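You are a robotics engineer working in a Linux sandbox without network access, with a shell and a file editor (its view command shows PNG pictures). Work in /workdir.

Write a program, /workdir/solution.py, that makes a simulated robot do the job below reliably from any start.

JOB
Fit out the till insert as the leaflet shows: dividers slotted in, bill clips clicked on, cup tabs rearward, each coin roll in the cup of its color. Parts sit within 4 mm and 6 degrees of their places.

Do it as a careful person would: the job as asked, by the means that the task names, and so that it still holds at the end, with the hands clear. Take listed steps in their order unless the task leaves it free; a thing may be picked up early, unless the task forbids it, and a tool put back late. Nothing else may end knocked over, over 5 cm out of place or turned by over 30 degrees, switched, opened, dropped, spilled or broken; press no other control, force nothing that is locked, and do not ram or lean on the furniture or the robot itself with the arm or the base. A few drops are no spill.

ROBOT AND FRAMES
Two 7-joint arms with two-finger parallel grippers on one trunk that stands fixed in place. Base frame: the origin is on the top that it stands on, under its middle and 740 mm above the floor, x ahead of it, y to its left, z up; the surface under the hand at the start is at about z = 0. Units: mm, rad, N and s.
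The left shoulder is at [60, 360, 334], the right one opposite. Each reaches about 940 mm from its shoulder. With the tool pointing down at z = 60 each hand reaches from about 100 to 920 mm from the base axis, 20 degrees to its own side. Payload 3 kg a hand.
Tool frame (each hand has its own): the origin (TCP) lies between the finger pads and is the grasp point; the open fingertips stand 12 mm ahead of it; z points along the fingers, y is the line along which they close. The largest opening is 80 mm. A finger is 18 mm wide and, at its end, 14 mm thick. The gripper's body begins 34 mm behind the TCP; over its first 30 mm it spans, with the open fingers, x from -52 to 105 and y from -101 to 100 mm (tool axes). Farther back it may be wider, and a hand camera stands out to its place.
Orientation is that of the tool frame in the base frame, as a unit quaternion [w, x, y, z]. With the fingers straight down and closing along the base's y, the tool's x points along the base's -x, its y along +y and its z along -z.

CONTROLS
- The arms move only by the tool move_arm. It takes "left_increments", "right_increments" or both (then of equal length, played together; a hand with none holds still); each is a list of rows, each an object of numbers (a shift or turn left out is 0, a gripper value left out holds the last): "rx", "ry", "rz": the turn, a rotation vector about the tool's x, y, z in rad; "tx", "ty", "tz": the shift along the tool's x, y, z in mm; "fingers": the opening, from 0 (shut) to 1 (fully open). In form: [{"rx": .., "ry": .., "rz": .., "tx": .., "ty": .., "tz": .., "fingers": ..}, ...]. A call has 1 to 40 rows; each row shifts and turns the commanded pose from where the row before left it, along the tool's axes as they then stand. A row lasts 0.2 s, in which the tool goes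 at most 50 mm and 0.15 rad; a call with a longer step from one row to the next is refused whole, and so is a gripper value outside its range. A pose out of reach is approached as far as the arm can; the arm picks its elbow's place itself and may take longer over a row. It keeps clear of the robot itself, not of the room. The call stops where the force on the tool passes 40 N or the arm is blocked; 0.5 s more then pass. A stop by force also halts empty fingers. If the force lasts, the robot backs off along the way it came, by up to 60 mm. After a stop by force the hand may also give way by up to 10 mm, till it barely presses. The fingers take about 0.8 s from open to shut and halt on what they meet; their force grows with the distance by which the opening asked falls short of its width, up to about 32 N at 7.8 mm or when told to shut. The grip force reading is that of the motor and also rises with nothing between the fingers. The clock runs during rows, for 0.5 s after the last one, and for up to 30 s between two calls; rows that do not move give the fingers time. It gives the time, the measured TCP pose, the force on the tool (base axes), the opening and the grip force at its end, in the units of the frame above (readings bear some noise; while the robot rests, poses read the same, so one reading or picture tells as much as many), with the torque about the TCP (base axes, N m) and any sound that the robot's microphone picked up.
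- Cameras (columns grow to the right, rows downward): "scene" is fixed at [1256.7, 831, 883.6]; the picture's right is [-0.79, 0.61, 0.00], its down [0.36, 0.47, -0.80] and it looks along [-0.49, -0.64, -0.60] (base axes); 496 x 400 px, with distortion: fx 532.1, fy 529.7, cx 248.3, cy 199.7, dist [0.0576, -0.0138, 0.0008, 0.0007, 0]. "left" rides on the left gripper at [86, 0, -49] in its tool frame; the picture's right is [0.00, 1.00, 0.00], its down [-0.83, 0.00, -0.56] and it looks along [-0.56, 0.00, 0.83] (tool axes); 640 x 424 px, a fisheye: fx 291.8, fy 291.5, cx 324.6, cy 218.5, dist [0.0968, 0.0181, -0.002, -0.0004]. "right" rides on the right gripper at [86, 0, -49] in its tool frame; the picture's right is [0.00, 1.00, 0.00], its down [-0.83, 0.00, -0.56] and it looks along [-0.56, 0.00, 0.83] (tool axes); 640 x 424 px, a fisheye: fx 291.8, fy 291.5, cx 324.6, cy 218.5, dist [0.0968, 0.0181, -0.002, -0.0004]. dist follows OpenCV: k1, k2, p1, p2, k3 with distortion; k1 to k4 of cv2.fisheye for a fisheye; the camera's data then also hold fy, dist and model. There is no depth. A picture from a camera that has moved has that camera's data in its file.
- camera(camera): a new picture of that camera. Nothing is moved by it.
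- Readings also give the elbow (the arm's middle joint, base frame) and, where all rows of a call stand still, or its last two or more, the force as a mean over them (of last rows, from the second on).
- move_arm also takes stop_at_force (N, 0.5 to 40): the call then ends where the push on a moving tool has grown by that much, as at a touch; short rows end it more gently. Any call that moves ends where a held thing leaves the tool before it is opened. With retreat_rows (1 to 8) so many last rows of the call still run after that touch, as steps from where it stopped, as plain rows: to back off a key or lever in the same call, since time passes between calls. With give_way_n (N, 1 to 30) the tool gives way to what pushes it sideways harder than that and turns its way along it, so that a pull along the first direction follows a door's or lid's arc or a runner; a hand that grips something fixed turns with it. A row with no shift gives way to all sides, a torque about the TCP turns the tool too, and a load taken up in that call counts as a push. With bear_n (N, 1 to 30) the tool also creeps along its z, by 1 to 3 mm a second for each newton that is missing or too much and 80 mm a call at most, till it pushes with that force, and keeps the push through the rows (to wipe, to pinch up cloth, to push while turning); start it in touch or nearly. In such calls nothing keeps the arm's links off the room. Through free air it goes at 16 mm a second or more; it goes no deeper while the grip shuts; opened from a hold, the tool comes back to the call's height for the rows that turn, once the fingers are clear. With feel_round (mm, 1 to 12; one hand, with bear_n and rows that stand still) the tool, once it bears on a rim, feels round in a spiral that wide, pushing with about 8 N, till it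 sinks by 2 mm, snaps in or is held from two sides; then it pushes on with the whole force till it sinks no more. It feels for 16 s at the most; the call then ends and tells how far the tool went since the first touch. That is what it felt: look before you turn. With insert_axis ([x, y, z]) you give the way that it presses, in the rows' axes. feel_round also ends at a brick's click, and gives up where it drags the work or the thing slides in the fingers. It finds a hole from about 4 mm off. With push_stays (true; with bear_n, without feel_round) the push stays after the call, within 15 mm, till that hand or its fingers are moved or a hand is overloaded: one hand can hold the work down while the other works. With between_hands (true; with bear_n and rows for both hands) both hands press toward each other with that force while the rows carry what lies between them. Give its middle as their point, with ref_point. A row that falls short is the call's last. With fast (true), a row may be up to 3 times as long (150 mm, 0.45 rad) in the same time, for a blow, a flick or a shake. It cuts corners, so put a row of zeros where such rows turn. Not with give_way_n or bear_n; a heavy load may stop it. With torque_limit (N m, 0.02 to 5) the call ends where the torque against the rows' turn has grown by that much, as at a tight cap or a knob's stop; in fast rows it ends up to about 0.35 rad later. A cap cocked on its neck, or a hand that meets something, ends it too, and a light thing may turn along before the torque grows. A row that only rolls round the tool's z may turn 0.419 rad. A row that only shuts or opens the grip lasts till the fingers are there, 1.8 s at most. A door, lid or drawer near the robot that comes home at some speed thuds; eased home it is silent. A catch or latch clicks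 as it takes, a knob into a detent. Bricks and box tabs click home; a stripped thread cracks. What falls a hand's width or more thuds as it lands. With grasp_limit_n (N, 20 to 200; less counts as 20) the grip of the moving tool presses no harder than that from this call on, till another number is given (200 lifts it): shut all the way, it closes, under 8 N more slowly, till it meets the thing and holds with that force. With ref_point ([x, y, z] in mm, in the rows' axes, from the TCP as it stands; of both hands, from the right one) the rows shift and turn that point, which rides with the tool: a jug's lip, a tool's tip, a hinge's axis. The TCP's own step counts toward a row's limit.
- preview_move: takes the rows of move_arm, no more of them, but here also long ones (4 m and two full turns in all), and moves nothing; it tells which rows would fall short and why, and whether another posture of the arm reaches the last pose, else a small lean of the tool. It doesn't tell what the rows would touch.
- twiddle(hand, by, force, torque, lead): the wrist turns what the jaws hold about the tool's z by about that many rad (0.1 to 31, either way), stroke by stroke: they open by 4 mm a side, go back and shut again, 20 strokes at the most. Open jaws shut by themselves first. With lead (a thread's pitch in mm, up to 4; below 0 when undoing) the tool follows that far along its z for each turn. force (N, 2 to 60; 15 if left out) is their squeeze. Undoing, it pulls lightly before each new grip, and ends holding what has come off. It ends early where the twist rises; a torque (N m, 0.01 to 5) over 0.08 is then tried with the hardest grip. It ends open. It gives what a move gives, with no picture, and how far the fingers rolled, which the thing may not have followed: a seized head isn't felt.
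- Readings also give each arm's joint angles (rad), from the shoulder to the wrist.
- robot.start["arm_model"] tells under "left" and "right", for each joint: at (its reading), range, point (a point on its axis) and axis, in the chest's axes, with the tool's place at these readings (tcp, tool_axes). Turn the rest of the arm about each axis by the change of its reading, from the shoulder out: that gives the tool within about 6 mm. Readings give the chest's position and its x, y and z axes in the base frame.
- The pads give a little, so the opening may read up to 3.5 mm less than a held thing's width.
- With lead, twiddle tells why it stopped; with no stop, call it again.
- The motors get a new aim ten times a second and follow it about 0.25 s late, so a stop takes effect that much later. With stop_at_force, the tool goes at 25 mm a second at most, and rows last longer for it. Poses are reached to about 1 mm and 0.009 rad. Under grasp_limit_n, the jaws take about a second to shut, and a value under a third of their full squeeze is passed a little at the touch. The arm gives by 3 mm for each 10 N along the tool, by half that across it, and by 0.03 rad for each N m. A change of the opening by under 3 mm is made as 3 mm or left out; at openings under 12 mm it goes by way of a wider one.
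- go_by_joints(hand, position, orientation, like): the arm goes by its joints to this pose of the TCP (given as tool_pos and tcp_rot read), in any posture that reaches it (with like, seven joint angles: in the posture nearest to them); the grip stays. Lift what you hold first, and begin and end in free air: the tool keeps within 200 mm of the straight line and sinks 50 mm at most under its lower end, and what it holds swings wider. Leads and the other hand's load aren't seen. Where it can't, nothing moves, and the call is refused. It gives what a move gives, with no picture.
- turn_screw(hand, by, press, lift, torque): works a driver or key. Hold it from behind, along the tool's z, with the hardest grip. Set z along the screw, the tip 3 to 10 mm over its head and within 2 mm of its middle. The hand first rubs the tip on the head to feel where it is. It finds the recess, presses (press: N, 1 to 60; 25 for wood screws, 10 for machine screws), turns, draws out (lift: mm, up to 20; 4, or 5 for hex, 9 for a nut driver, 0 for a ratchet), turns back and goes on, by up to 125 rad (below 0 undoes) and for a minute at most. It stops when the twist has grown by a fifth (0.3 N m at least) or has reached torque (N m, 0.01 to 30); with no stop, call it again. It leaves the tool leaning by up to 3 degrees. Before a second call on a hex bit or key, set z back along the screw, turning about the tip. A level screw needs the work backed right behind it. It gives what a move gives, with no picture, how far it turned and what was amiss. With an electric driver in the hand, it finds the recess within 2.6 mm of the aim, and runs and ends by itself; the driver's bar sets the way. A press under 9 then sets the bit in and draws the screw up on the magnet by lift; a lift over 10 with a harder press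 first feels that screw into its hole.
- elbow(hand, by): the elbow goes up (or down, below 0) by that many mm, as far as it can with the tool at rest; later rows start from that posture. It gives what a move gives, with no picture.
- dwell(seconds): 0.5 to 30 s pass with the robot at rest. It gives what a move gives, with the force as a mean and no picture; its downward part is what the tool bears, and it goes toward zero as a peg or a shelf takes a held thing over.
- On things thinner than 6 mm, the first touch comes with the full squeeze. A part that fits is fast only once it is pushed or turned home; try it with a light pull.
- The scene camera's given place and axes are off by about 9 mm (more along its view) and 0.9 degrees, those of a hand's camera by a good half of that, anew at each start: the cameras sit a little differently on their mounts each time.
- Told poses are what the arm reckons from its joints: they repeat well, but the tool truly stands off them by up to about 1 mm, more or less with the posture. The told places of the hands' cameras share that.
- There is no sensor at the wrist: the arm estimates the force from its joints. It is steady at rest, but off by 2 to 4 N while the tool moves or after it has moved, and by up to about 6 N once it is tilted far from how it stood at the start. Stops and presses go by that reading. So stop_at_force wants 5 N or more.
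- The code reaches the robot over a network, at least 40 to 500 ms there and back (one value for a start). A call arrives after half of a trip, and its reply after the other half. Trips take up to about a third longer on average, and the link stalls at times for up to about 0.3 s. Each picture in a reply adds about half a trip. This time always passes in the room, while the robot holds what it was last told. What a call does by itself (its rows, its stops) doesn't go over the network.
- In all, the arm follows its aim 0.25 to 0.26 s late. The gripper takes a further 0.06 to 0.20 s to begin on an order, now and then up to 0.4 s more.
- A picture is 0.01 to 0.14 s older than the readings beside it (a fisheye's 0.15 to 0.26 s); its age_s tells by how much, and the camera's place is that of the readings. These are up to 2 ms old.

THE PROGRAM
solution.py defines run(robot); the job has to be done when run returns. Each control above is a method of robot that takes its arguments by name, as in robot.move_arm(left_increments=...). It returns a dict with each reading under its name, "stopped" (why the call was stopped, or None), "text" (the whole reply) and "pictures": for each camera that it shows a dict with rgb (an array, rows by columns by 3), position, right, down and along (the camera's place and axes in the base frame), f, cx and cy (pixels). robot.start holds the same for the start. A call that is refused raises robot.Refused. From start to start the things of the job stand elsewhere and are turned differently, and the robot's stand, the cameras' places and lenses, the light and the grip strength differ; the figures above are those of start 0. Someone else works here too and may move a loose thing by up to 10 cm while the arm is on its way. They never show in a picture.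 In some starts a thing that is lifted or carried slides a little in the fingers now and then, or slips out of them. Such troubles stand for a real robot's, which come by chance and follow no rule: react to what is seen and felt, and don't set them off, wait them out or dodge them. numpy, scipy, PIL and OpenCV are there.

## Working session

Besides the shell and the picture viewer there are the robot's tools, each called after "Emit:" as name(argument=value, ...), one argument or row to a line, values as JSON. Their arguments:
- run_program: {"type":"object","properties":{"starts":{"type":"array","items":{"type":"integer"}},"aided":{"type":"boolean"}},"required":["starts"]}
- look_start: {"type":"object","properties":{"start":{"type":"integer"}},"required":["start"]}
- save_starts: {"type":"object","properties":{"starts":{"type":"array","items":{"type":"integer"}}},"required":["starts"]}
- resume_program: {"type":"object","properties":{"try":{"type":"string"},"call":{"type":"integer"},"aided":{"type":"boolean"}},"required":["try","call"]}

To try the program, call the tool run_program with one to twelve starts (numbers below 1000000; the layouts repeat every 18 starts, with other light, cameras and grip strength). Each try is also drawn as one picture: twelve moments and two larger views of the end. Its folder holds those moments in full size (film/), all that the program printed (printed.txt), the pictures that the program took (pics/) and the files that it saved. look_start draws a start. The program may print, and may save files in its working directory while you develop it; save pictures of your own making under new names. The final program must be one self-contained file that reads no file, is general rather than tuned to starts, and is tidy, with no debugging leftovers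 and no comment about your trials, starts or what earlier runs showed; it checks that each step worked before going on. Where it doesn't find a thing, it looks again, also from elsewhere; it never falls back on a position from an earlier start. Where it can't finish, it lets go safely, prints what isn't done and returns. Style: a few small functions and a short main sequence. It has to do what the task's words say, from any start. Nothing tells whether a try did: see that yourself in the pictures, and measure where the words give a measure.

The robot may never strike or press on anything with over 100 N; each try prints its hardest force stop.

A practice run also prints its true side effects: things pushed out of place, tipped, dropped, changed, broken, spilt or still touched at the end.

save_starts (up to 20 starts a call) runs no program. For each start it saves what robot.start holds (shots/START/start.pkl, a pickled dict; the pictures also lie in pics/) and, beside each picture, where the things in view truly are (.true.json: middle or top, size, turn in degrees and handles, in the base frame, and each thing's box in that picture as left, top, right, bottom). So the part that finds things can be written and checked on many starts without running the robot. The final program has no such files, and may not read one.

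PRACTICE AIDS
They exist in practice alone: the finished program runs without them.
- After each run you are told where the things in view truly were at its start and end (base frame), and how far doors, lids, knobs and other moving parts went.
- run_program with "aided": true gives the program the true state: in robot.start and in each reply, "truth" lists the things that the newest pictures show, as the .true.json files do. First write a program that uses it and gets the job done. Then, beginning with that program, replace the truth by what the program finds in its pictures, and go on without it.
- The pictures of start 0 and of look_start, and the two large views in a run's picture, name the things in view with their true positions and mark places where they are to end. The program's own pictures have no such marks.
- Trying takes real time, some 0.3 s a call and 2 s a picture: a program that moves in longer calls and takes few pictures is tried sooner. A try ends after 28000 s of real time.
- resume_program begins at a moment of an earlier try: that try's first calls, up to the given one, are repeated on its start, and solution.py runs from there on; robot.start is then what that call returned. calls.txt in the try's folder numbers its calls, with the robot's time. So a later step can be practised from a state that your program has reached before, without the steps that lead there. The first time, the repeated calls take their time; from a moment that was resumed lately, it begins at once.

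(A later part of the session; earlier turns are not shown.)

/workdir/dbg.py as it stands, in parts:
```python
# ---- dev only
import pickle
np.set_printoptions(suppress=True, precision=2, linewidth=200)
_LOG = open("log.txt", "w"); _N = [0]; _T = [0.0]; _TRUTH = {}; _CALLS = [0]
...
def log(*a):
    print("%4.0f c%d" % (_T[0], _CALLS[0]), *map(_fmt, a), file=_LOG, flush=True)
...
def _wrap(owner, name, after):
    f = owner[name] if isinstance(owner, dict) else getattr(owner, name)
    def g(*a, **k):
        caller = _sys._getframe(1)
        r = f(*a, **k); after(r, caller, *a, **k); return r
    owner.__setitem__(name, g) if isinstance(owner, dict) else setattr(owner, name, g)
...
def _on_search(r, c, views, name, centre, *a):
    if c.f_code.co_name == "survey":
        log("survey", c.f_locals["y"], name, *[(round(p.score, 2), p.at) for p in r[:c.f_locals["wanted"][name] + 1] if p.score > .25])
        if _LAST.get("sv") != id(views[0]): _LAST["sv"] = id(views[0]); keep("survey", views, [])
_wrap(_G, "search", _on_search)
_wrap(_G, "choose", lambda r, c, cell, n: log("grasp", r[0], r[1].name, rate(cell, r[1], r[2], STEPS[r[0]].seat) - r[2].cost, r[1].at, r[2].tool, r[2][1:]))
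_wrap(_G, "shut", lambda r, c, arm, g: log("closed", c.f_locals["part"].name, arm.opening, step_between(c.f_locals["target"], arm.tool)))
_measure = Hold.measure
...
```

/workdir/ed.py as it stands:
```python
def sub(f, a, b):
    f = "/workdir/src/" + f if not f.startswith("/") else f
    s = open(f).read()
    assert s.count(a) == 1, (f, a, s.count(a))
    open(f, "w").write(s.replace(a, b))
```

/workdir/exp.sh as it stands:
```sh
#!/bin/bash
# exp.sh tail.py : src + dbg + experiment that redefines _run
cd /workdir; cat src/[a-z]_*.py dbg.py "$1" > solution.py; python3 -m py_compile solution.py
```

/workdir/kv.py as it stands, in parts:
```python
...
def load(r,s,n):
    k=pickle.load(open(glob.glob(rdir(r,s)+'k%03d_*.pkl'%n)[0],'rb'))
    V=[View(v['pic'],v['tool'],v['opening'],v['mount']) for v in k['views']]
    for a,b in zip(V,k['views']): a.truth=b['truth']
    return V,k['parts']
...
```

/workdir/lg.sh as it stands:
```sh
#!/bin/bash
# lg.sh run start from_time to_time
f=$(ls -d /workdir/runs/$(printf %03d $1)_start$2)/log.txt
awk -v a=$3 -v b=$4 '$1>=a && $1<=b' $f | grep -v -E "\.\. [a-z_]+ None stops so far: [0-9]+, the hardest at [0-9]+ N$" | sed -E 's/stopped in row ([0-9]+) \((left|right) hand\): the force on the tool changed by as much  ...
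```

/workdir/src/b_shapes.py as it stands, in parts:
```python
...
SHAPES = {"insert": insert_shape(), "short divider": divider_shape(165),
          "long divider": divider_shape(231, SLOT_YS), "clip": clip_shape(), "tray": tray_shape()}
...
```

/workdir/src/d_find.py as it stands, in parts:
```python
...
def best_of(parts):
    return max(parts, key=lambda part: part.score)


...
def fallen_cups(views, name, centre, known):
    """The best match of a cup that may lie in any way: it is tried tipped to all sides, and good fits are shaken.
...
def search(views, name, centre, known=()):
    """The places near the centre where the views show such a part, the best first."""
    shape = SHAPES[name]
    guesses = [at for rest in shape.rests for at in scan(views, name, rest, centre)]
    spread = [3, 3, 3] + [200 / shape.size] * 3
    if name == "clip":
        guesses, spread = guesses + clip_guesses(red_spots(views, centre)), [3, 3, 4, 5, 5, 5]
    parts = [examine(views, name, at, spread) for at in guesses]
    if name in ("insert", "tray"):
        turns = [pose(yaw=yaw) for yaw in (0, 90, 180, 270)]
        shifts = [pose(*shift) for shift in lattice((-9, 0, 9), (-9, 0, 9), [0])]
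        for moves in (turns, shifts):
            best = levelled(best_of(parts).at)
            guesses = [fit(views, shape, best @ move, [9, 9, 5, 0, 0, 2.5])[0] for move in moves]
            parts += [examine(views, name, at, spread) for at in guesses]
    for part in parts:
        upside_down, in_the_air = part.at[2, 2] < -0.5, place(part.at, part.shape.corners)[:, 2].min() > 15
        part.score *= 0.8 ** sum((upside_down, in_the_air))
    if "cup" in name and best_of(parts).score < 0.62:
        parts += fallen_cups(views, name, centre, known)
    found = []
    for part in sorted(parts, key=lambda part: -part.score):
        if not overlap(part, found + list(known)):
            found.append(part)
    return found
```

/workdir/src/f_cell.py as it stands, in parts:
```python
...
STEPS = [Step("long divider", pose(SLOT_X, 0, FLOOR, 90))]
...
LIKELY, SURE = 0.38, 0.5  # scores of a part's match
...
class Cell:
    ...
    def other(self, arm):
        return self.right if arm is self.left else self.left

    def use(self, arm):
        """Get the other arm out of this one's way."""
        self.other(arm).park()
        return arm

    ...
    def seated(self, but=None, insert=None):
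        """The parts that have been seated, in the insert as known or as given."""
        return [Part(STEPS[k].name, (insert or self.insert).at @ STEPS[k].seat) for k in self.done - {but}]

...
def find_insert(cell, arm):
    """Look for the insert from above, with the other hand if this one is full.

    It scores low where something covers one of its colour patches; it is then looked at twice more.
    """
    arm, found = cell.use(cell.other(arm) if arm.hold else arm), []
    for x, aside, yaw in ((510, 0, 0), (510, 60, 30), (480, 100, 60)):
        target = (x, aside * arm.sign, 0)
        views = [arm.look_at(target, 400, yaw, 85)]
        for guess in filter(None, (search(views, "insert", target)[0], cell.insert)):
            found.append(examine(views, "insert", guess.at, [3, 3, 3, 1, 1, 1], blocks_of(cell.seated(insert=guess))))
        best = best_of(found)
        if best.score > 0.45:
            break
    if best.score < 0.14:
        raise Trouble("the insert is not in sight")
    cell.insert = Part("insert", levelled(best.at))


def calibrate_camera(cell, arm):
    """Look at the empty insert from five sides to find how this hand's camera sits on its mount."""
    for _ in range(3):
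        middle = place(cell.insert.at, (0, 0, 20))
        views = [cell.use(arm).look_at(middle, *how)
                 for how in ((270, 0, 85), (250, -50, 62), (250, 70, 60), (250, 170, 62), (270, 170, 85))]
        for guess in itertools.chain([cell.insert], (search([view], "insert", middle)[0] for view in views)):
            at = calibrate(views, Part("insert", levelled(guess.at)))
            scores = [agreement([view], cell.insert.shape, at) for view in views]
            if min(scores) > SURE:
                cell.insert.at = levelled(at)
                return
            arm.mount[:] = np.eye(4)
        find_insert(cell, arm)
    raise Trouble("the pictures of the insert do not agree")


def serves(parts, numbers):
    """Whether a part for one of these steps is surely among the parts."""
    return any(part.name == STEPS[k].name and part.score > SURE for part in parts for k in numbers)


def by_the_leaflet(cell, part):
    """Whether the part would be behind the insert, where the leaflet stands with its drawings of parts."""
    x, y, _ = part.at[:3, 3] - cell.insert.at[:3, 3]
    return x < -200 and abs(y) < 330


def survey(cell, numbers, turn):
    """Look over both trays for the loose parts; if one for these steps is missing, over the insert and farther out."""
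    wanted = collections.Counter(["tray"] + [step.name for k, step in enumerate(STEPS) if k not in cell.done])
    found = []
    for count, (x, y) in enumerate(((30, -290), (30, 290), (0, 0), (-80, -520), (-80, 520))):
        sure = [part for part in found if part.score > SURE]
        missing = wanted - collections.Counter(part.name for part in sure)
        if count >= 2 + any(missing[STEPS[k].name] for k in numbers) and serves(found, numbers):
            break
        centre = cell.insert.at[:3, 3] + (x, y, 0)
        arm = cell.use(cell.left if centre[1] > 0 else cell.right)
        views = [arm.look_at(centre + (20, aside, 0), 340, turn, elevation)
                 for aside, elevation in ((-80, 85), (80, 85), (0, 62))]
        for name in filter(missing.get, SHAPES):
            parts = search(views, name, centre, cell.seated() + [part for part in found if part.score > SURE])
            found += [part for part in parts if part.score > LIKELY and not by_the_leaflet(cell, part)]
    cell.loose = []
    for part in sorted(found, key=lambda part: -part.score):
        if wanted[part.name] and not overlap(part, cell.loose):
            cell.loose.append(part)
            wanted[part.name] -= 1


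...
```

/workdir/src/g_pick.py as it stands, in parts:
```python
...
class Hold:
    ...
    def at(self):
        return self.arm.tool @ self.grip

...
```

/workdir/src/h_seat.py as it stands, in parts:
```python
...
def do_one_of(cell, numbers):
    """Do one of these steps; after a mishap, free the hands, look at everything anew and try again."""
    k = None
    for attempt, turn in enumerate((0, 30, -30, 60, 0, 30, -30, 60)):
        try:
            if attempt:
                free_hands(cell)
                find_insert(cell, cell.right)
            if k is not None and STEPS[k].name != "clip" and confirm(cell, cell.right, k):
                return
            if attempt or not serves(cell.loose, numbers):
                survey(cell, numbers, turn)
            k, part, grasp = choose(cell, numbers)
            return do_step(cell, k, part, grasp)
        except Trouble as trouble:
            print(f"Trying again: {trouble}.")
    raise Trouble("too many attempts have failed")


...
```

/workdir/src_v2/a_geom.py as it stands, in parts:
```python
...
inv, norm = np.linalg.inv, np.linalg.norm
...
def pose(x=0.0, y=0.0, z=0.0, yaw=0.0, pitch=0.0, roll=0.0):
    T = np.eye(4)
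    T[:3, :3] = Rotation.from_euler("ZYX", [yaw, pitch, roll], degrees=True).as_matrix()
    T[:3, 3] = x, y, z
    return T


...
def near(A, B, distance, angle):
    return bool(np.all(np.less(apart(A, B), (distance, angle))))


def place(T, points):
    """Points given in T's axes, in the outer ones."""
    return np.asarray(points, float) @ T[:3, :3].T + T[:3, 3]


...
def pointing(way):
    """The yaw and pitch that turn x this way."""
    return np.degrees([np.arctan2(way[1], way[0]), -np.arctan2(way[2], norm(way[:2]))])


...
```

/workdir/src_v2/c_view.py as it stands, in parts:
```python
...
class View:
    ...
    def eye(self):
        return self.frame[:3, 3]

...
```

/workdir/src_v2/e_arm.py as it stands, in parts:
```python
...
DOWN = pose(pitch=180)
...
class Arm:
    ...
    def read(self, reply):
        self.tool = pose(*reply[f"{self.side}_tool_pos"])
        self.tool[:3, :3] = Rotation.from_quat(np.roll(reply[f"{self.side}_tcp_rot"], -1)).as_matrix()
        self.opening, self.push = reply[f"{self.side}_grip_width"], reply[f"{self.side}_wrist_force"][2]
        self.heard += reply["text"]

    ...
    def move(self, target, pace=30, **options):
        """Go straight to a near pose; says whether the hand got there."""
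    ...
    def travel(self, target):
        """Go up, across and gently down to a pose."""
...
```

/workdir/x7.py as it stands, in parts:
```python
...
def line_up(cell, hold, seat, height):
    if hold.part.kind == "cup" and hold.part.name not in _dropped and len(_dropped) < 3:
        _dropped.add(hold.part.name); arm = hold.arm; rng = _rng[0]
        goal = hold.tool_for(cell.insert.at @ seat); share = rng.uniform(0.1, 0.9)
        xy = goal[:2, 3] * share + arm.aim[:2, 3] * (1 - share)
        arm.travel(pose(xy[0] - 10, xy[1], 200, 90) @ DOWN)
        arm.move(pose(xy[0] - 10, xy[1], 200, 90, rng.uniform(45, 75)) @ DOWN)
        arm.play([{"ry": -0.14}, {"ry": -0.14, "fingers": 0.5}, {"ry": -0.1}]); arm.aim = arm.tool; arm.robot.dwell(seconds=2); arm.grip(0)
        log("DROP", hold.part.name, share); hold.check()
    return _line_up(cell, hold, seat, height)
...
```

View /workdir/runs/040_start54/film.png

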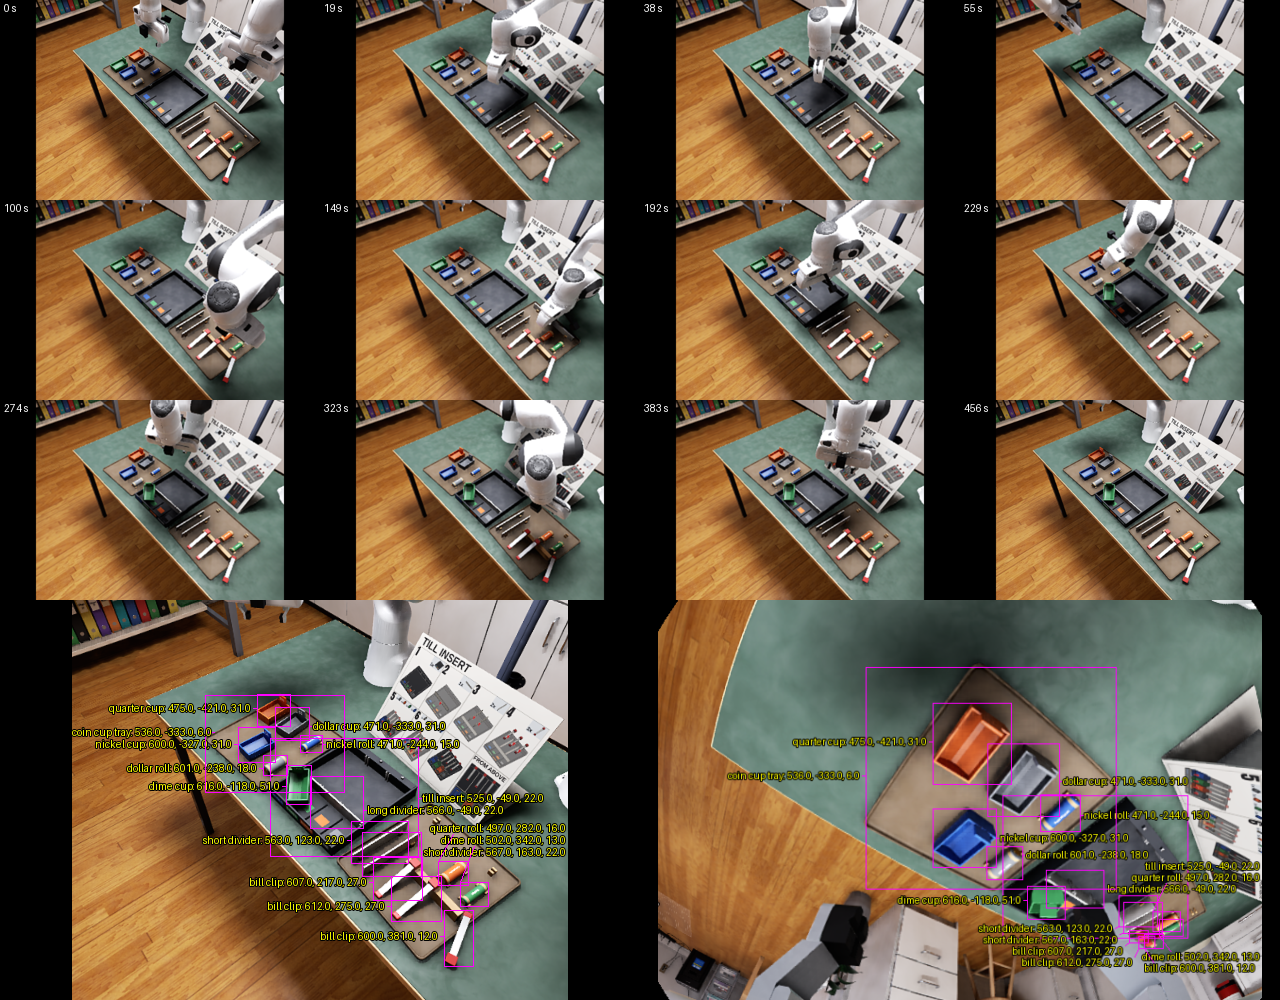

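```bash
cd /workdir && python3 - <<'EOF'
from ed import sub
sub("f_cell.py", '''    """Look for the insert from above, with the other hand if this one is full.

    It scores low where something covers one of its colour patches; it is then looked at twice more.
    """
    arm, found = cell.use(cell.other(arm) if arm.hold else arm), []
''','''    """Look for the insert from above, with the other hand if this one is full.

    It scores low where something covers a colour patch, so once it is known only places near it count.
    """
    arm, known, found = cell.use(cell.other(arm) if arm.hold else arm), cell.insert, []
''')
sub("f_cell.py", '''        for guess in filter(None, (search(views, "insert", target)[0], cell.insert)):
''','''        seen = [part for part in search(views, "insert", target) if not known or near(part.at, known.at, 150, 80)]
        for guess in filter(None, seen[:1] + [known]):
''')
sub("f_cell.py", '''            arm.mount[:] = np.eye(4)
        find_insert(cell, arm)
''','''            arm.mount[:] = np.eye(4)
        cell.insert = None
        find_insert(cell, arm)
''')
EOF
for s in 55 57 62 66 68; do echo == $s; W=135 ./lg.sh 40 $s 150 2000 | grep -E "TROUBLE|DROP|grasp.* 3\)|truth .*cup.* [1-9][0-9]+$|put_down [TF]|refit.* 0\.[012]" | grep -v "not in the hand" | cut -c1-130; done
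```

```text
== 55
 225 c106 refit green cup 0.82 [0.1 0.0 -0.2 0.0 -0.2 -0.1] #13
 247 c118 DROP green cup 0.57
 258 c125 truth dime cup [578.0, -191.0, 40.0] 88.00 38
 344 c159 grasp 7 green cup 2.61 <577.9 -174.4 19.5 | -1.4 0.3 37.8> <-39.5 6.9 48.0 | -90.0 -60.0 -180.0> (20 5 3)
 384 c169 refit green cup 0.75 [-0.3 0.1 0.4 -0.1 -0.1 -0.6] #21
 405 c178 put_down False <488.2 -486.6 48.7 | 89.7 -60.2 -179.2>
 408 c180 TROUBLE the green cup had fallen over
 544 c227 refit green cup 0.84 [-1.9 -0.1 -0.1 -0.0 0.4 0.1] #28
 552 c232 refit green cup 0.72 [0.1 -0.1 0.4 -0.3 -0.1 0.1] #29
 603 c261 refit grey cup 0.80 [-0.6 0.2 -0.2 -0.0 0.1 -0.0] #34
 610 c266 refit grey cup 0.75 [0.6 0.3 0.7 0.2 -0.3 0.2] #35
 633 c278 DROP grey cup 0.49
 645 c285 truth dollar cup [533.0, -242.0, 36.0] -139.00 156
 730 c319 grasp 9 grey cup 1.52 <525.4 -250.3 60.5 | -49.1 2.8 -157.7> <32.0 0.0 18.0 | 0.0 -0.0 0.0> (72 56 3)
 770 c325 refit grey cup 0.56 [-0.7 0.2 2.3 0.2 -0.6 2.5] #42
 777 c330 refit grey cup 0.45 [-0.3 -0.5 0.7 -0.2 -0.2 0.0] #43
 802 c341 put_down False <487.9 -487.8 76.8 | 91.1 -80.1 179.1>
 805 c343 TROUBLE the grey cup had fallen over
 816 c350 truth dollar cup [487.0, -479.0, 42.0] 2.00 90
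 907 c384 TROUBLE no grey cup is in sight that can be taken
1026 c424 grasp 9 grey cup -5.56 <544.5 -108.2 24.2 | -179.3 1.0 71.0> <-39.5 7.7 46.1 | -90.0 -75.0 -180.0> (20 5 3)
1062 c429 refit grey cup 0.21 [1.2 -4.5 0.7 -0.2 0.0 0.1] #56
1062 c429 TROUBLE the grey cup is not where it was
1162 c470 grasp 9 grey cup -6.14 <544.6 -106.4 25.8 | -179.6 3.1 75.0> <-39.5 6.9 48.0 | -90.0 -60.0 -180.0> (20 5 3)
1196 c476 TROUBLE the grey cup is not where it was
1380 c536 grasp 9 grey cup 2.09 <488.0 -506.5 43.1 | 101.9 -89.5 170.4> <32.0 0.0 18.0 | 180.0 -80.0 180.0> (72 56 3)
1417 c540 refit grey cup 0.72 [0.0 -0.4 -0.0 0.5 0.4 0.0] #72
1425 c545 refit grey cup 0.73 [-0.0 -0.2 -0.5 0.2 -0.0 0.1] #73
1447 c554 put_down True <488.0 -486.9 43.5 | 90.0 -79.9 180.0>
1450 c556 TROUBLE the grey cup had fallen over
1576 c602 refit grey cup 0.76 [-1.1 -0.2 0.2 -0.4 0.7 0.3] #80
1583 c607 refit grey cup 0.76 [-0.1 -0.0 0.3 0.4 0.1 -0.1] #81
1638 c641 refit blue cup 0.86 [0.4 0.5 0.1 -0.4 -0.4 0.2] #88
1645 c646 refit blue cup 0.83 [-0.1 -0.2 0.6 0.0 0.1 -0.1] #89
1666 c658 DROP blue cup 0.22
1792 c704 refit blue cup 0.86 [0.7 0.5 0.0 -0.2 -0.3 0.1] #96
1799 c709 refit blue cup 0.87 [0.1 0.1 -0.6 -0.3 -0.2 -0.1] #97
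== 57
 152 c59 refit long divider 0.79 [-0.3 0.2 0.5 0.4 -0.4 -0.2] #3
 160 c64 refit long divider 0.80 [-0.1 0.4 -0.2 -0.2 -0.2 0.1] #4
 226 c102 refit green cup 0.74 [-0.1 1.0 0.3 0.6 0.0 0.4] #12
 234 c107 refit green cup 0.70 [-0.1 -0.1 0.2 0.1 -0.0 0.2] #13
 256 c119 DROP green cup 0.43
 268 c126 truth dime cup [538.0, -283.0, 40.0] 90.00 45
 357 c160 grasp 7 green cup -5.98 <535.7 -286.6 46.6 | 176.5 4.5 150.2> <32.0 0.0 9.0 | 0.0 -0.0 0.0> (72 56 3)
 388 c166 refit green cup 0.42 [-1.2 -0.3 0.9 0.0 0.2 -0.8] #20
 391 c167 TROUBLE the right hand was held up
 491 c207 grasp 7 green cup 2.46 <537.4 -263.8 21.5 | -0.5 0.7 45.2> <-39.5 6.9 48.0 | -90.0 -60.0 -180.0> (20 5 3)
 531 c212 refit green cup 0.67 [0.4 0.9 0.2 0.2 -0.6 0.4] #27
 539 c217 refit green cup 0.62 [-0.3 -0.4 0.3 -0.3 0.1 -0.1] #28
 562 c226 put_down False <461.6 -594.3 48.3 | 90.1 -60.0 -179.9>
 565 c228 TROUBLE the green cup had fallen over
 706 c280 refit green cup 0.57 [-0.1 -0.4 -0.5 -0.1 0.2 0.0] #36
 757 c309 refit orange cup 0.78 [-1.1 1.0 -1.2 -0.3 0.4 0.1] #41
 764 c314 refit orange cup 0.70 [0.1 0.0 -0.3 0.0 -0.1 -0.2] #42
 787 c326 DROP orange cup 0.24
 923 c372 refit orange cup 0.69 [-0.4 0.8 0.1 0.6 0.8 -0.2] #49
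 931 c377 refit orange cup 0.68 [-0.3 -0.2 0.1 0.0 0.2 0.2] #50
1005 c419 refit grey cup 0.72 [0.1 0.1 -0.4 -0.3 -0.1 0.1] #60
1028 c431 DROP grey cup 0.49
1041 c438 truth dollar cup [488.0, -219.0, 39.0] 110.00 11
1170 c482 refit grey cup 0.70 [0.2 0.0 -0.2 0.0 -0.4 -0.0] #68
== 62
 201 c102 refit green cup 0.82 [0.1 0.4 -0.2 -0.3 -0.2 0.2] #12
 208 c107 refit green cup 0.81 [-0.0 0.0 -0.0 -0.0 0.0 -0.0] #13
 226 c119 DROP green cup 0.56
 236 c126 truth dime cup [580.0, -195.0, 34.0] 94.00 76
 315 c160 grasp 7 green cup -2.79 <579.1 -168.4 29.0 | 4.5 -0.3 76.4> <-39.5 7.7 46.1 | -90.0 -75.0 -180.0> (20 5 3)
 347 c165 refit green cup 0.72 [-0.3 0.4 -1.1 -0.8 0.5 0.0] #20
 354 c170 refit green cup 0.75 [-0.1 -0.1 -0.1 -0.2 0.3 0.1] #21
 358 c174 TROUBLE something is in the way of the green cup
 449 c216 grasp 7 green cup -3.47 <579.0 -168.1 28.3 | 5.4 0.2 77.7> <-39.5 6.9 48.0 | -90.0 -60.0 -180.0> (20 5 3)
 483 c227 refit green cup 0.67 [-0.0 0.0 -0.0 -0.2 -0.1 0.0] #29
 488 c231 TROUBLE something is in the way of the green cup
 580 c273 grasp 7 green cup -3.50 <578.9 -168.8 29.2 | 4.6 0.6 76.2> <-39.5 8.0 44.0 | 90.0 -90.0 0.0> (20 5 3)
 624 c283 refit green cup 0.63 [0.1 0.1 -0.8 -0.2 -0.2 -0.3] #37
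 645 c292 put_down False <457.5 -484.6 48.3 | 89.9 -80.0 179.9>
 648 c294 TROUBLE the green cup had fallen over
 779 c341 refit green cup 0.83 [-0.5 -1.0 0.1 0.1 0.1 0.1] #44
 785 c346 refit green cup 0.74 [-0.0 -0.2 0.2 -0.4 -0.1 0.2] #45
 829 c375 refit blue cup 0.84 [0.2 0.2 -0.5 -0.4 0.1 0.0] #50
 836 c380 refit blue cup 0.78 [-0.2 -0.0 0.3 -0.0 0.1 0.1] #51
 853 c392 DROP blue cup 0.63
 977 c438 refit blue cup 0.83 [0.1 -0.2 0.7 -0.8 -0.1 0.0] #58
 984 c443 refit blue cup 0.76 [-0.2 -0.1 0.3 -0.2 0.1 -0.0] #59
1025 c472 refit orange cup 0.82 [-0.1 0.3 0.2 -0.1 0.0 0.2] #64
1050 c489 DROP orange cup 0.35
1060 c496 truth quarter cup [476.0, -287.0, 40.0] 89.00 38
1138 c530 grasp 8 orange cup 2.50 <476.9 -269.5 19.4 | -0.7 0.2 38.7> <-39.5 6.9 48.0 | -90.0 -60.0 -180.0> (20 5 3)
1194 c549 put_down False <457.4 -483.9 47.5 | 89.9 -60.1 -179.9>
1197 c551 TROUBLE the orange cup had fallen over
1316 c598 refit orange cup 0.84 [-0.3 -1.0 -0.2 -0.2 0.2 0.3] #80
1322 c603 refit orange cup 0.81 [0.0 -0.1 0.1 0.0 -0.2 0.1] #81
== 66
 195 c102 refit green cup 0.81 [-0.4 0.2 0.7 -0.4 -0.1 0.1] #12
 201 c107 refit green cup 0.80 [-0.0 0.2 0.1 -0.1 -0.1 -0.1] #13
 221 c119 DROP green cup 0.42
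 231 c126 truth dime cup [593.0, -281.0, 44.0] 90.00 41
 307 c160 grasp 7 green cup 1.49 <592.1 -298.3 23.8 | -1.6 1.6 -41.7> <-39.5 -6.9 48.0 | 90.0 -60.0 180.0> (20 5 3)
 338 c165 refit green cup 0.80 [-0.2 -0.1 0.5 0.1 0.2 0.4] #20
 346 c170 refit green cup 0.72 [-0.1 -0.0 -0.2 0.0 0.0 -0.1] #21
 366 c179 put_down False <475.4 -588.2 48.4 | 90.1 -60.0 -179.9>
 369 c181 TROUBLE the green cup had fallen over
 492 c233 refit green cup 0.05 [-0.0 -0.0 0.0 -0.0 -0.0 0.0] #29
 492 c233 TROUBLE the green cup is not where it was
 622 c284 refit green cup 0.81 [-0.0 0.0 -0.0 -0.1 0.1 -0.1] #37
 665 c313 refit grey cup 0.82 [-0.0 0.9 0.2 -0.5 -0.0 0.1] #42
 671 c318 refit grey cup 0.80 [0.1 -0.0 0.1 -0.0 -0.0 0.0] #43
 689 c330 DROP grey cup 0.44
 810 c376 refit grey cup 0.80 [0.3 -0.0 0.6 -1.2 0.6 0.1] #50
 816 c381 refit grey cup 0.78 [-0.1 -0.0 0.0 0.0 -0.0 -0.0] #51
 856 c410 refit orange cup 0.84 [-0.6 1.0 0.5 -0.3 -0.1 0.2] #56
 863 c415 refit orange cup 0.82 [-0.0 -0.0 0.2 -0.2 0.1 -0.0] #57
 882 c427 DROP orange cup 0.50
 892 c434 truth quarter cup [519.0, -224.0, 43.0] 99.00 20
1003 c473 refit orange cup 0.85 [0.3 0.6 0.0 -0.4 0.6 0.4] #64
1009 c478 refit orange cup 0.88 [0.0 0.0 -0.3 0.1 -0.0 -0.1] #65
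== 68
 159 c59 refit long divider 0.74 [-0.2 0.1 0.4 0.0 0.3 -0.0] #3
 167 c64 refit long divider 0.73 [0.0 0.0 0.0 -0.1 -0.1 0.0] #4
 244 c107 refit blue cup 0.78 [-0.1 -0.0 0.1 0.0 0.3 0.2] #13
 266 c119 DROP blue cup 0.21
 404 c165 refit blue cup 0.81 [0.3 1.1 -0.1 -0.1 -0.4 0.0] #20
 412 c170 refit blue cup 0.05 [0.1 0.1 -0.1 0.0 -0.1 -0.0] #21
 412 c170 TROUBLE the blue cup is not where it was
 553 c221 refit blue cup 0.77 [-0.3 -0.1 0.3 0.0 0.3 0.2] #29
 609 c253 refit orange cup 0.77 [-0.2 -0.1 0.2 -0.1 0.5 0.2] #35
 633 c265 DROP orange cup 0.31
 771 c311 refit orange cup 0.80 [-0.3 -0.3 -0.2 -0.3 -0.2 0.2] #42
 779 c316 refit orange cup 0.77 [-0.1 0.0 0.3 0.2 0.4 0.1] #43
 832 c345 refit grey cup 0.76 [-0.6 0.1 -0.2 -0.1 0.3 0.3] #48
 840 c350 refit grey cup 0.80 [0.1 0.2 -0.1 -0.0 -0.1 -0.1] #49
 865 c362 DROP grey cup 0.59
1005 c408 refit grey cup 0.81 [-0.4 0.3 0.0 -0.3 -0.2 -0.4] #56
1014 c413 refit grey cup 0.79 [0.1 0.0 0.2 -0.0 -0.0 0.0] #57
```

```bash
cd /workdir && python3 - <<'EOF'
from ed import sub
sub("d_find.py", '''    if "cup" in name and best_of(parts).score < 0.62:
        parts += fallen_cups(views, name, centre, known)
''','')
sub("f_cell.py", '''def survey(cell, numbers, turn):
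    """Look over both trays for the loose parts; if one for these steps is missing, over the insert and farther out."""
''','''def beyond_doubt(parts):
    """The parts that need not be looked for any further. A cup, which may lie in any way, must match better."""
    return [part for part in parts if part.score > (0.61 if part.kind == "cup" else SURE)]


def parts_in(cell, views, centre, missing, found, maybe_fallen):
    """The parts found so far, and the missing ones that these views show."""
    for name in filter(missing.get, SHAPES):
        known = cell.seated() + beyond_doubt(found)
        parts = search(views, name, centre, known)
        if name in maybe_fallen and not beyond_doubt(parts):
            parts += fallen_cups(views, name, centre, known)
        found = found + [part for part in parts if part.score > LIKELY and not by_the_leaflet(cell, part)]
    return found


def survey(cell, numbers, attempt):
    """Look over both trays for the loose parts; if one for these steps is missing, over the insert and farther out.

    Each attempt looks from another side than the last, and after the first a cup may have fallen over.
    """
''')
sub("f_cell.py", '''    found = []
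    for count, (x, y) in enumerate(((30, -290), (30, 290), (0, 0), (-80, -520), (-80, 520))):
        sure = [part for part in found if part.score > SURE]
        missing = wanted - collections.Counter(part.name for part in sure)
        if count >= 2 + any(missing[STEPS[k].name] for k in numbers) and serves(found, numbers):
''','''    maybe_fallen = [STEPS[k].name for k in numbers if attempt and "cup" in STEPS[k].name]
    found, turn = [], (0, 30, -30, 60)[attempt % 4]
    for count, (x, y) in enumerate(((30, -290), (30, 290), (0, 0), (-80, -520), (-80, 520))):
        missing = wanted - collections.Counter(part.name for part in beyond_doubt(found))
        if count >= 2 + any(missing[STEPS[k].name] for k in numbers) and serves(beyond_doubt(found), numbers):
''')
sub("f_cell.py", '''        for name in filter(missing.get, SHAPES):
            parts = search(views, name, centre, cell.seated() + [part for part in found if part.score > SURE])
            found += [part for part in parts if part.score > LIKELY and not by_the_leaflet(cell, part)]
''','''        found = parts_in(cell, views, centre, missing, found, maybe_fallen)
''')
sub("h_seat.py", '''    for attempt, turn in enumerate((0, 30, -30, 60, 0, 30, -30, 60)):
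''','''    for attempt in range(10):
''')
sub("h_seat.py", "survey(cell, numbers, turn)", "survey(cell, numbers, attempt)")
s=open('dbg.py').read()
s=s.replace('''    if c.f_code.co_name == "survey":
        log("survey", c.f_locals["y"], name, *[(round(p.score, 2), p.at) for p in r[:c.f_locals["wanted"][name] + 1] if p.score > .25])''','''    if c.f_code.co_name == "parts_in":
        log("survey", c.f_back.f_locals["y"], name, *[(round(p.score, 2), p.at) for p in r[:c.f_back.f_locals["wanted"][name] + 1] if p.score > .25])''')
s=s.replace('''_wrap(_G, "search", _on_search)
''','''_wrap(_G, "search", _on_search)
_wrap(_G, "fallen_cups", lambda r, c, v, name, *a: log("fallen", name, *[(round(p.score, 2), p.at) for p in r]))
''').replace("import pickle\n","import pickle, warnings\nwarnings.filterwarnings('ignore', 'Gimbal')\n")
open('dbg.py','w').write(s)
EOF
cat > t_cup3.py <<'EOF'
from kv import *
from multiprocessing import Pool
import re
def one(d):
    r,s=map(int,re.findall(r'\d+',d)); f=sorted(glob.glob(d+'/k*_survey.pkl'))[0]; V,_=load(r,s,int(re.findall(r'k(\d+)_',f)[0]))
    T=V[0].truth+V[1].truth; out=[]
    if not T: return []
    I=[t for t in T if t['name']=='till insert'][0]; centre=np.array([*I['centre'][:2],0])+(30,-290,0)
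    for c,nm in {"blue":"nickel","green":"dime","orange":"quarter","grey":"dollar"}.items():
        t=[t for t in T if t['name']==nm+' cup'][0]; P=search(V,c+' cup',centre)
        out.append((P[0].score,norm(place(P[0].at,(0,0,27))-t['centre']),abs((pointing(P[0].at[:3,0])[0]+90-t['yaw']+180)%360-180),P[1].score if len(P)>1 else 0))
    return out
if __name__=='__main__':
    with Pool(2) as p: A=np.array(sum(p.map(one,sorted(glob.glob('runs/03[0149]_*')+glob.glob('runs/040_*'))),[]))
    print(len(A),'lowest',np.sort(A[:,0])[:8],'err',A[:,1].max(),A[:,2].max(),'runner-up',np.sort(A[:,3])[-5:])
EOF
time python3 t_cup3.py
```

```text
128 lowest [0.58 0.64 0.64 0.65 0.65 0.65 0.65 0.66] err 3.1830305380052755 1.0150705343875188 runner-up [0.31 0.31 0.31 0.32 0.32]
real	1m42.407s
user	3m15.757s
sys	0m3.943s
```

```bash
cd /workdir && python3 - <<'EOF'
s=open('x7.py').read()
s=s.replace('''        arm.travel(pose(xy[0] - 10, xy[1], 200, 90) @ DOWN)
        arm.move(pose(xy[0] - 10, xy[1], 200, 90, rng.uniform(45, 75)) @ DOWN)
''','''        arm.travel(pose(xy[0] - 10, xy[1], 200, 90) @ DOWN)
        arm.move(pose(xy[0] - 10, xy[1], 200, 90, rng.uniform(45, 75) + 25 * (len(_dropped) > 1)) @ DOWN)
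''')
open('x7.py','w').write(s)
EOF
./exp.sh x7.py; awk 'length>120' src/*.py
```

```text
(no output)
```

Emit:
run_program(
  starts=[54,59,61,64],
  aided=true,
)

```text
start 54: the program ran to its end; ended at 1063 s after 520 calls; force stops 0; side effects: none; picture: runs/041_start54/film.png
truly, at the start (base frame, mm): till insert middle [524.0, -50.0, 22.0], turned 90.0 degrees; long divider middle [416.0, 249.0, 22.0], turned 85.0 degrees; short divider middle [563.0, 123.0, 22.0], turned 175.0 degrees; short divider middle [567.0, 163.0, 22.0], turned 175.0 degrees; nickel cup middle [600.0, -327.0, 31.0], turned 89.0 degrees; nickel roll middle [471.0, -244.0, 15.0], turned 93.0 degrees; dime cup middle [605.0, -415.0, 31.0], turned 92.0 degrees; dime roll middle [502.0, 342.0, 13.0], turned 85.0 degrees; quarter cup middle [475.0, -421.0, 31.0], turned 95.0 degrees; quarter roll middle [497.0, 282.0, 16.0], turned 85.0 degrees; dollar cup middle [471.0, -333.0, 31.0], turned 98.0 degrees; dollar roll middle [601.0, -238.0, 18.0], turned 93.0 degrees; bill clip middle [607.0, 217.0, 27.0], turned 85.0 degrees; bill clip middle [612.0, 275.0, 27.0], turned 85.0 degrees; bill clip middle [600.0, 381.0, 12.0], turned -70.0 degrees; coin cup tray middle [536.0, -333.0, 6.0], turned 93.0 degrees
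truly, at the end (base frame, mm): till insert middle [525.0, -49.0, 22.0], turned 90.0 degrees; long divider middle [567.0, -50.0, 22.0], turned 90.0 degrees; short divider middle [563.0, 123.0, 22.0], turned 175.0 degrees; short divider middle [567.0, 163.0, 22.0], turned 175.0 degrees; nickel cup middle [619.0, -136.0, 31.0], turned 90.0 degrees; nickel roll middle [471.0, -244.0, 15.0], turned 93.0 degrees; dime cup middle [605.0, -415.0, 31.0], turned 92.0 degrees; dime roll middle [502.0, 342.0, 13.0], turned 85.0 degrees; quarter cup middle [619.0, -20.0, 31.0], turned 90.0 degrees; quarter roll middle [497.0, 282.0, 16.0], turned 85.0 degrees; dollar cup middle [619.0, 38.0, 31.0], turned 90.0 degrees; dollar roll middle [601.0, -238.0, 18.0], turned 92.0 degrees; bill clip middle [607.0, 217.0, 27.0], turned 85.0 degrees; bill clip middle [612.0, 275.0, 27.0], turned 85.0 degrees; bill clip middle [600.0, 381.0, 12.0], turned -70.0 degrees; coin cup tray middle [536.0, -333.0, 6.0], turned 93.0 degrees
Trying again: the grey cup is not in the hand.
Trying again: the blue cup is not in the hand.
Trying again: the blue cup had fallen over.
Trying again: the orange cup is not in the hand.
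Trying again: the orange cup had fallen over.
left: green cup

start 59: the program ran to its end; ended at 772 s after 392 calls; force stops 0; side effects: none; picture: runs/041_start59/film.png
truly, at the start (base frame, mm): till insert middle [507.0, 47.0, 22.0], turned 92.0 degrees; long divider middle [430.0, 338.0, 22.0], turned 91.0 degrees; short divider middle [589.0, 228.0, 22.0], turned -179.0 degrees; short divider middle [589.0, 268.0, 22.0], turned -179.0 degrees; nickel cup middle [595.0, -237.0, 31.0], turned 86.0 degrees; nickel roll middle [470.0, -148.0, 15.0], turned 90.0 degrees; dime cup middle [595.0, -325.0, 31.0], turned 89.0 degrees; dime roll middle [509.0, 323.0, 13.0], turned -113.0 degrees; quarter cup middle [465.0, -325.0, 31.0], turned 92.0 degrees; quarter roll middle [507.0, 379.0, 16.0], turned 91.0 degrees; dollar cup middle [465.0, -237.0, 31.0], turned 95.0 degrees; dollar roll middle [600.0, -148.0, 18.0], turned 90.0 degrees; bill clip middle [623.0, 325.0, 27.0], turned 91.0 degrees; bill clip middle [623.0, 383.0, 27.0], turned 91.0 degrees; bill clip middle [562.0, 476.0, 19.0], turned -14.0 degrees; divider tray middle [548.0, 339.0, 17.0], turned 91.0 degrees
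truly, at the end (base frame, mm): till insert middle [507.0, 48.0, 22.0], turned 92.0 degrees; long divider middle [549.0, 50.0, 22.0], turned 92.0 degrees; short divider middle [590.0, 228.0, 22.0], turned -179.0 degrees; short divider middle [589.0, 268.0, 22.0], turned -179.0 degrees; nickel cup middle [604.0, -35.0, 31.0], turned 92.0 degrees; nickel roll middle [470.0, -149.0, 15.0], turned 89.0 degrees; dime cup middle [602.0, 22.0, 31.0], turned 92.0 degrees; dime roll middle [509.0, 323.0, 13.0], turned -113.0 degrees; quarter cup middle [465.0, -325.0, 31.0], turned 92.0 degrees; quarter roll middle [507.0, 379.0, 16.0], turned 91.0 degrees; dollar cup middle [598.0, 138.0, 31.0], turned 92.0 degrees; dollar roll middle [600.0, -148.0, 18.0], turned 90.0 degrees; bill clip middle [624.0, 325.0, 27.0], turned 91.0 degrees; bill clip middle [623.0, 383.0, 27.0], turned 91.0 degrees; bill clip middle [562.0, 476.0, 19.0], turned -14.0 degrees; divider tray middle [548.0, 339.0, 17.0], turned 91.0 degrees
Trying again: the green cup is not in the hand.
Trying again: the blue cup is not in the hand.
Trying again: the grey cup is not in the hand.
left: orange cup

start 61: the program ran to its end; ended at 1210 s after 518 calls; force stops 0; side effects: none; picture: runs/041_start61/film.png
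truly, at the start (base frame, mm): till insert middle [510.0, -43.0, 22.0], turned 90.0 degrees; long divider middle [412.0, 255.0, 22.0], turned 87.0 degrees; short divider middle [564.0, 136.0, 22.0], turned 177.0 degrees; short divider middle [566.0, 176.0, 22.0], turned 177.0 degrees; nickel cup middle [620.0, -327.0, 31.0], turned 93.0 degrees; nickel roll middle [470.0, -248.0, 15.0], turned 90.0 degrees; dime cup middle [595.0, -425.0, 31.0], turned 89.0 degrees; dime roll middle [485.0, 230.0, 13.0], turned -12.0 degrees; quarter cup middle [465.0, -425.0, 31.0], turned 92.0 degrees; quarter roll middle [491.0, 292.0, 16.0], turned 87.0 degrees; dollar cup middle [465.0, -337.0, 31.0], turned 95.0 degrees; dollar roll middle [600.0, -248.0, 18.0], turned 90.0 degrees; bill clip middle [604.0, 231.0, 27.0], turned 87.0 degrees; bill clip middle [650.0, 303.0, 14.0], turned 47.0 degrees; bill clip middle [560.0, 408.0, 16.0], turned -132.0 degrees; divider tray middle [529.0, 250.0, 17.0], turned 87.0 degrees
truly, at the end (base frame, mm): till insert middle [510.0, -43.0, 22.0], turned 90.0 degrees; long divider middle [552.0, -43.0, 22.0], turned 90.0 degrees; short divider middle [564.0, 136.0, 22.0], turned 177.0 degrees; short divider middle [566.0, 176.0, 22.0], turned 177.0 degrees; nickel cup middle [604.0, -130.0, 31.0], turned 90.0 degrees; nickel roll middle [470.0, -248.0, 15.0], turned 90.0 degrees; dime cup middle [605.0, -72.0, 31.0], turned 90.0 degrees; dime roll middle [485.0, 230.0, 13.0], turned -12.0 degrees; quarter cup middle [465.0, -425.0, 31.0], turned 92.0 degrees; quarter roll middle [491.0, 292.0, 16.0], turned 87.0 degrees; dollar cup middle [605.0, 44.0, 31.0], turned 90.0 degrees; dollar roll middle [600.0, -248.0, 18.0], turned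 90.0 degrees; bill clip middle [604.0, 231.0, 27.0], turned 87.0 degrees; bill clip middle [650.0, 303.0, 14.0], turned 47.0 degrees; bill clip middle [560.0, 408.0, 16.0], turned -132.0 degrees; coin cup tray middle [530.0, -340.0, 6.0], turned 90.0 degrees
Trying again: the green cup is not in the hand.
Trying again: the green cup is not in the hand.
Trying again: the grey cup is not in the hand.
Trying again: the blue cup is not in the hand.
Trying again: the blue cup had fallen over.
left: orange cup

start 64: the program ran to its end; ended at 1135 s after 535 calls; force stops 0; side effects: none; picture: runs/041_start64/film.png
truly, at the start (base frame, mm): till insert middle [526.0, -28.0, 22.0], turned 91.0 degrees; long divider middle [436.0, 252.0, 22.0], turned 91.0 degrees; short divider middle [595.0, 142.0, 22.0], turned -179.0 degrees; short divider middle [595.0, 182.0, 22.0], turned -179.0 degrees; nickel cup middle [595.0, -337.0, 31.0], turned 86.0 degrees; nickel roll middle [512.0, -425.0, 15.0], turned 154.0 degrees; dime cup middle [595.0, -425.0, 31.0], turned 89.0 degrees; dime roll middle [512.0, 353.0, 13.0], turned 91.0 degrees; quarter cup middle [441.0, -427.0, 31.0], turned -1.0 degrees; quarter roll middle [509.0, 250.0, 16.0], turned 99.0 degrees; dollar cup middle [465.0, -337.0, 31.0], turned 95.0 degrees; dollar roll middle [600.0, -248.0, 18.0], turned 90.0 degrees; bill clip middle [630.0, 240.0, 27.0], turned 91.0 degrees; bill clip middle [629.0, 298.0, 27.0], turned 91.0 degrees; bill clip middle [644.0, 339.0, 14.0], turned -107.0 degrees; divider tray middle [554.0, 254.0, 17.0], turned 91.0 degrees
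truly, at the end (base frame, mm): till insert middle [526.0, -27.0, 22.0], turned 91.0 degrees; long divider middle [568.0, -27.0, 22.0], turned 91.0 degrees; short divider middle [595.0, 142.0, 22.0], turned -179.0 degrees; short divider middle [595.0, 182.0, 22.0], turned -179.0 degrees; nickel cup middle [622.0, -114.0, 31.0], turned 91.0 degrees; nickel roll middle [512.0, -425.0, 15.0], turned 154.0 degrees; dime cup middle [595.0, -425.0, 31.0], turned 89.0 degrees; dime roll middle [512.0, 353.0, 13.0], turned 91.0 degrees; quarter cup middle [620.0, 3.0, 31.0], turned 91.0 degrees; quarter roll middle [509.0, 250.0, 17.0], turned 99.0 degrees; dollar cup middle [620.0, 61.0, 31.0], turned 91.0 degrees; dollar roll middle [600.0, -248.0, 18.0], turned 90.0 degrees; bill clip middle [629.0, 240.0, 27.0], turned 91.0 degrees; bill clip middle [628.0, 298.0, 27.0], turned 91.0 degrees; bill clip middle [644.0, 339.0, 14.0], turned -107.0 degrees; coin cup tray middle [530.0, -340.0, 6.0], turned 90.0 degrees
Trying again: the blue cup is not in the hand.
Trying again: the grey cup is not in the hand.
Trying again: the grey cup had fallen over.
Trying again: the orange cup is not in the hand.
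Trying again: the orange cup had fallen over.
left: green cup
```

```bash
cd /workdir; grep -h "find insert" runs/041_*/log.txt | awk '$5<0.3' | cut -c1-80 | head -5; W=135 ./lg.sh 41 61 200 620 | grep -E "TROUBLE|DROP|grasp|truth .*cup.* [1-9][0-9]+$|put_down [TF]|fallen|closed" | cut -c1-130; echo; for r in $(seq 8 37); do case $r in 32|35) continue;; esac; for d in runs/$(printf %03d $r)_*; do grep -hE "Trying again|Giving up" $d/printed.txt 2>/dev/null | sed "s|^|$(basename $d) |" ; done; done | grep -E "not in the hand|slipped" | awk '{$2="";$3="";print}' | uniq -c; ls -d runs/0{2[0-9],3[0134678]}_* | wc -l
```

```text
 418 c182 find insert 0.18 <511.0 -44.0 0.2 | -0.2 0.2 -0.1>
 418 c182 find insert 0.18 <510.9 -44.1 0.2 | -0.2 0.2 -0.1>
 425 c185 find insert 0.17 <510.7 -44.3 -0.0 | -0.2 0.2 -0.0>
 425 c185 find insert 0.17 <510.7 -44.3 -0.1 | -0.2 0.1 -0.0>
 433 c188 find insert 0.16 <511.0 -44.6 -0.0 | -0.2 0.1 0.0>
 218 c96 grasp 7 green cup 5.13 <595.1 -426.3 3.7 | -1.1 0.2 0.3> <-39.5 0.0 51.0 | -90.0 0.0 180.0> (22 5 0)
 242 c111 closed green cup 0.00 [-0.1 0.3 0.5 0.3 0.1 0.3]
 242 c111 TROUBLE the green cup is not in the hand
 343 c153 grasp 7 green cup 5.19 <595.3 -396.2 4.2 | -1.8 0.1 -0.2> <-39.5 0.0 51.0 | -90.0 0.0 180.0> (22 5 0)
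 392 c168 closed green cup 4.20 [0.1 -0.4 -0.6 -0.1 0.2 -0.1]
 406 c175 DROP green cup 0.85
 406 c175 TROUBLE the green cup is not in the hand
 418 c182 truth dime cup [607.0, -130.0, 50.0] -173.00 31
 478 c212 fallen green cup (0.74 <607.4 -145.6 27.0 | 98.9 31.1 4.6>)
 524 c222 grasp 7 green cup 4.82 <607.4 -145.6 27.0 | 98.9 31.1 4.6> <-39.5 0.0 51.0 | -90.0 0.0 180.0> (22 5 0)
 571 c237 closed green cup 4.20 [0.0 -0.6 0.3 -0.2 0.1 -0.3]
 607 c257 grasp 9 grey cup 5.18 <465.3 -338.2 3.8 | 4.9 0.1 -0.0> <-39.5 0.0 51.0 | -90.0 0.0 180.0> (22 5 0)

      5 015_start19   the clip has slipped in the hand.
      1 015_start19   the blue cup is not in the hand.
      4 016_start19   the green roll has slipped in the hand.
      1 016_start32   the clip has slipped in the hand.
      1 021_start28   the clip is not in the hand.
      1 022_start21   the green roll is not in the hand.
      1 022_start21   the orange roll is not in the hand.
      1 023_start30   the clip is not in the hand.
      1 023_start33   the blue roll is not in the hand.
      1 024_start38   the clip is not in the hand.
      1 025_start49   the blue roll has slipped in the hand.
      1 025_start49   the blue roll is not in the hand.
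      1 028_start49   the green roll is not in the hand.
      1 028_start53   the clip has slipped in the hand.
      1 028_start53   the green roll is not in the hand.
      1 028_start57   the clip is not in the hand.
      1 030_start59   the long divider has slipped in the hand.
      1 030_start61   the clip is not in the hand.
      1 031_start68   the clip is not in the hand.
      2 031_start69   the blue roll is not in the hand.
      1 031_start69   the grey roll is not in the hand.
      3 031_start69   the green roll is not in the hand.
      1 033_start1009   the clip is not in the hand.
      1 033_start1011   the clip is not in the hand.
      1 033_start1011   the grey roll is not in the hand.
      1 034_start71   the blue cup is not in the hand.
      1 037_start1022   the grey cup is not in the hand.
      1 037_start1022   the grey cup has slipped in the hand.
96
```

```bash
cd /workdir && grep -H " grasp .* roll " runs/02[5-9]_*/log.txt runs/03[0-5]_*/log.txt | awk '{for(i=1;i<=NF;i++) if($i=="roll") print $(i+1), $1}' | sort -n | head -14; grep -h " grasp .* roll " runs/02[5-9]_*/log.txt runs/03[0-5]_*/log.txt | wc -l; cat x3.py
```

```text
-4.31 runs/032_start69/log.txt:1723
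-3.81 runs/032_start69/log.txt:1842
-1.89 runs/028_start49/log.txt:1568
-1.87 runs/028_start49/log.txt:1781
-1.78 runs/028_start49/log.txt:1460
-1.63 runs/028_start49/log.txt:1251
-1.59 runs/028_start49/log.txt:1144
-1.31 runs/032_start69/log.txt:1599
-1.27 runs/028_start49/log.txt:1349
-1.18 runs/032_start69/log.txt:1361
-1.12 runs/032_start69/log.txt:1248
-1.08 runs/032_start69/log.txt:1020
-1.03 runs/032_start69/log.txt:1478
-0.80 runs/032_start69/log.txt:1130
205


# ---- practice only: deliberate drops, to try the recovery
PLAN = {(526, -28): [("clip", 1, "hover")], (509, 51): [("clip", 2, "over")], (524, -50): [("clip", 1, "up")],
        (516, 65): [("roll", 1, "over")], (512, 48): [("roll", 2, "bills")], (507, 50): [("cup", 1, "lift"), ("cup", 3, "hover")],
        (508, 43): [("divider", 2, "lift")], (506, 54): [("roll", 3, "mid")]}
_seat_part, _count, _plan = seat_part, collections.Counter(), []
def seat_part(cell, hold, seat):
    arm, kind = hold.arm, hold.part.kind; _count[kind] += 1
    for k, n, where in _plan:
        if (k, n) == (kind, _count[kind]):
            goal = hold.tool_for(cell.insert.at @ seat); top = raised(goal, CARRY - goal[2, 3]); up = raised(arm.aim, CARRY - arm.aim[2, 3])
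            mid = up.copy(); mid[:3, 3] = (up[:3, 3] + top[:3, 3]) / 2
            cell.use(arm).travel({"hover": raised(goal, 25 if kind == "clip" else 60), "over": top, "up": up, "lift": arm.aim, "bills": pose(-90) @ top, "mid": mid}[where]) if where != "lift" else 0
            log("DROP", kind, where); arm.grip(arm.opening + 8); arm.robot.dwell(seconds=1); arm.grip(0); hold.check()
    return _seat_part(cell, hold, seat)
_run0 = _run
def _run(robot):
    c = [t for t in robot.start["truth"] if t["name"] == "till insert"][0]["centre"]
    _plan[:] = PLAN[round(c[0]), round(c[1])]
    _run0(robot)
```

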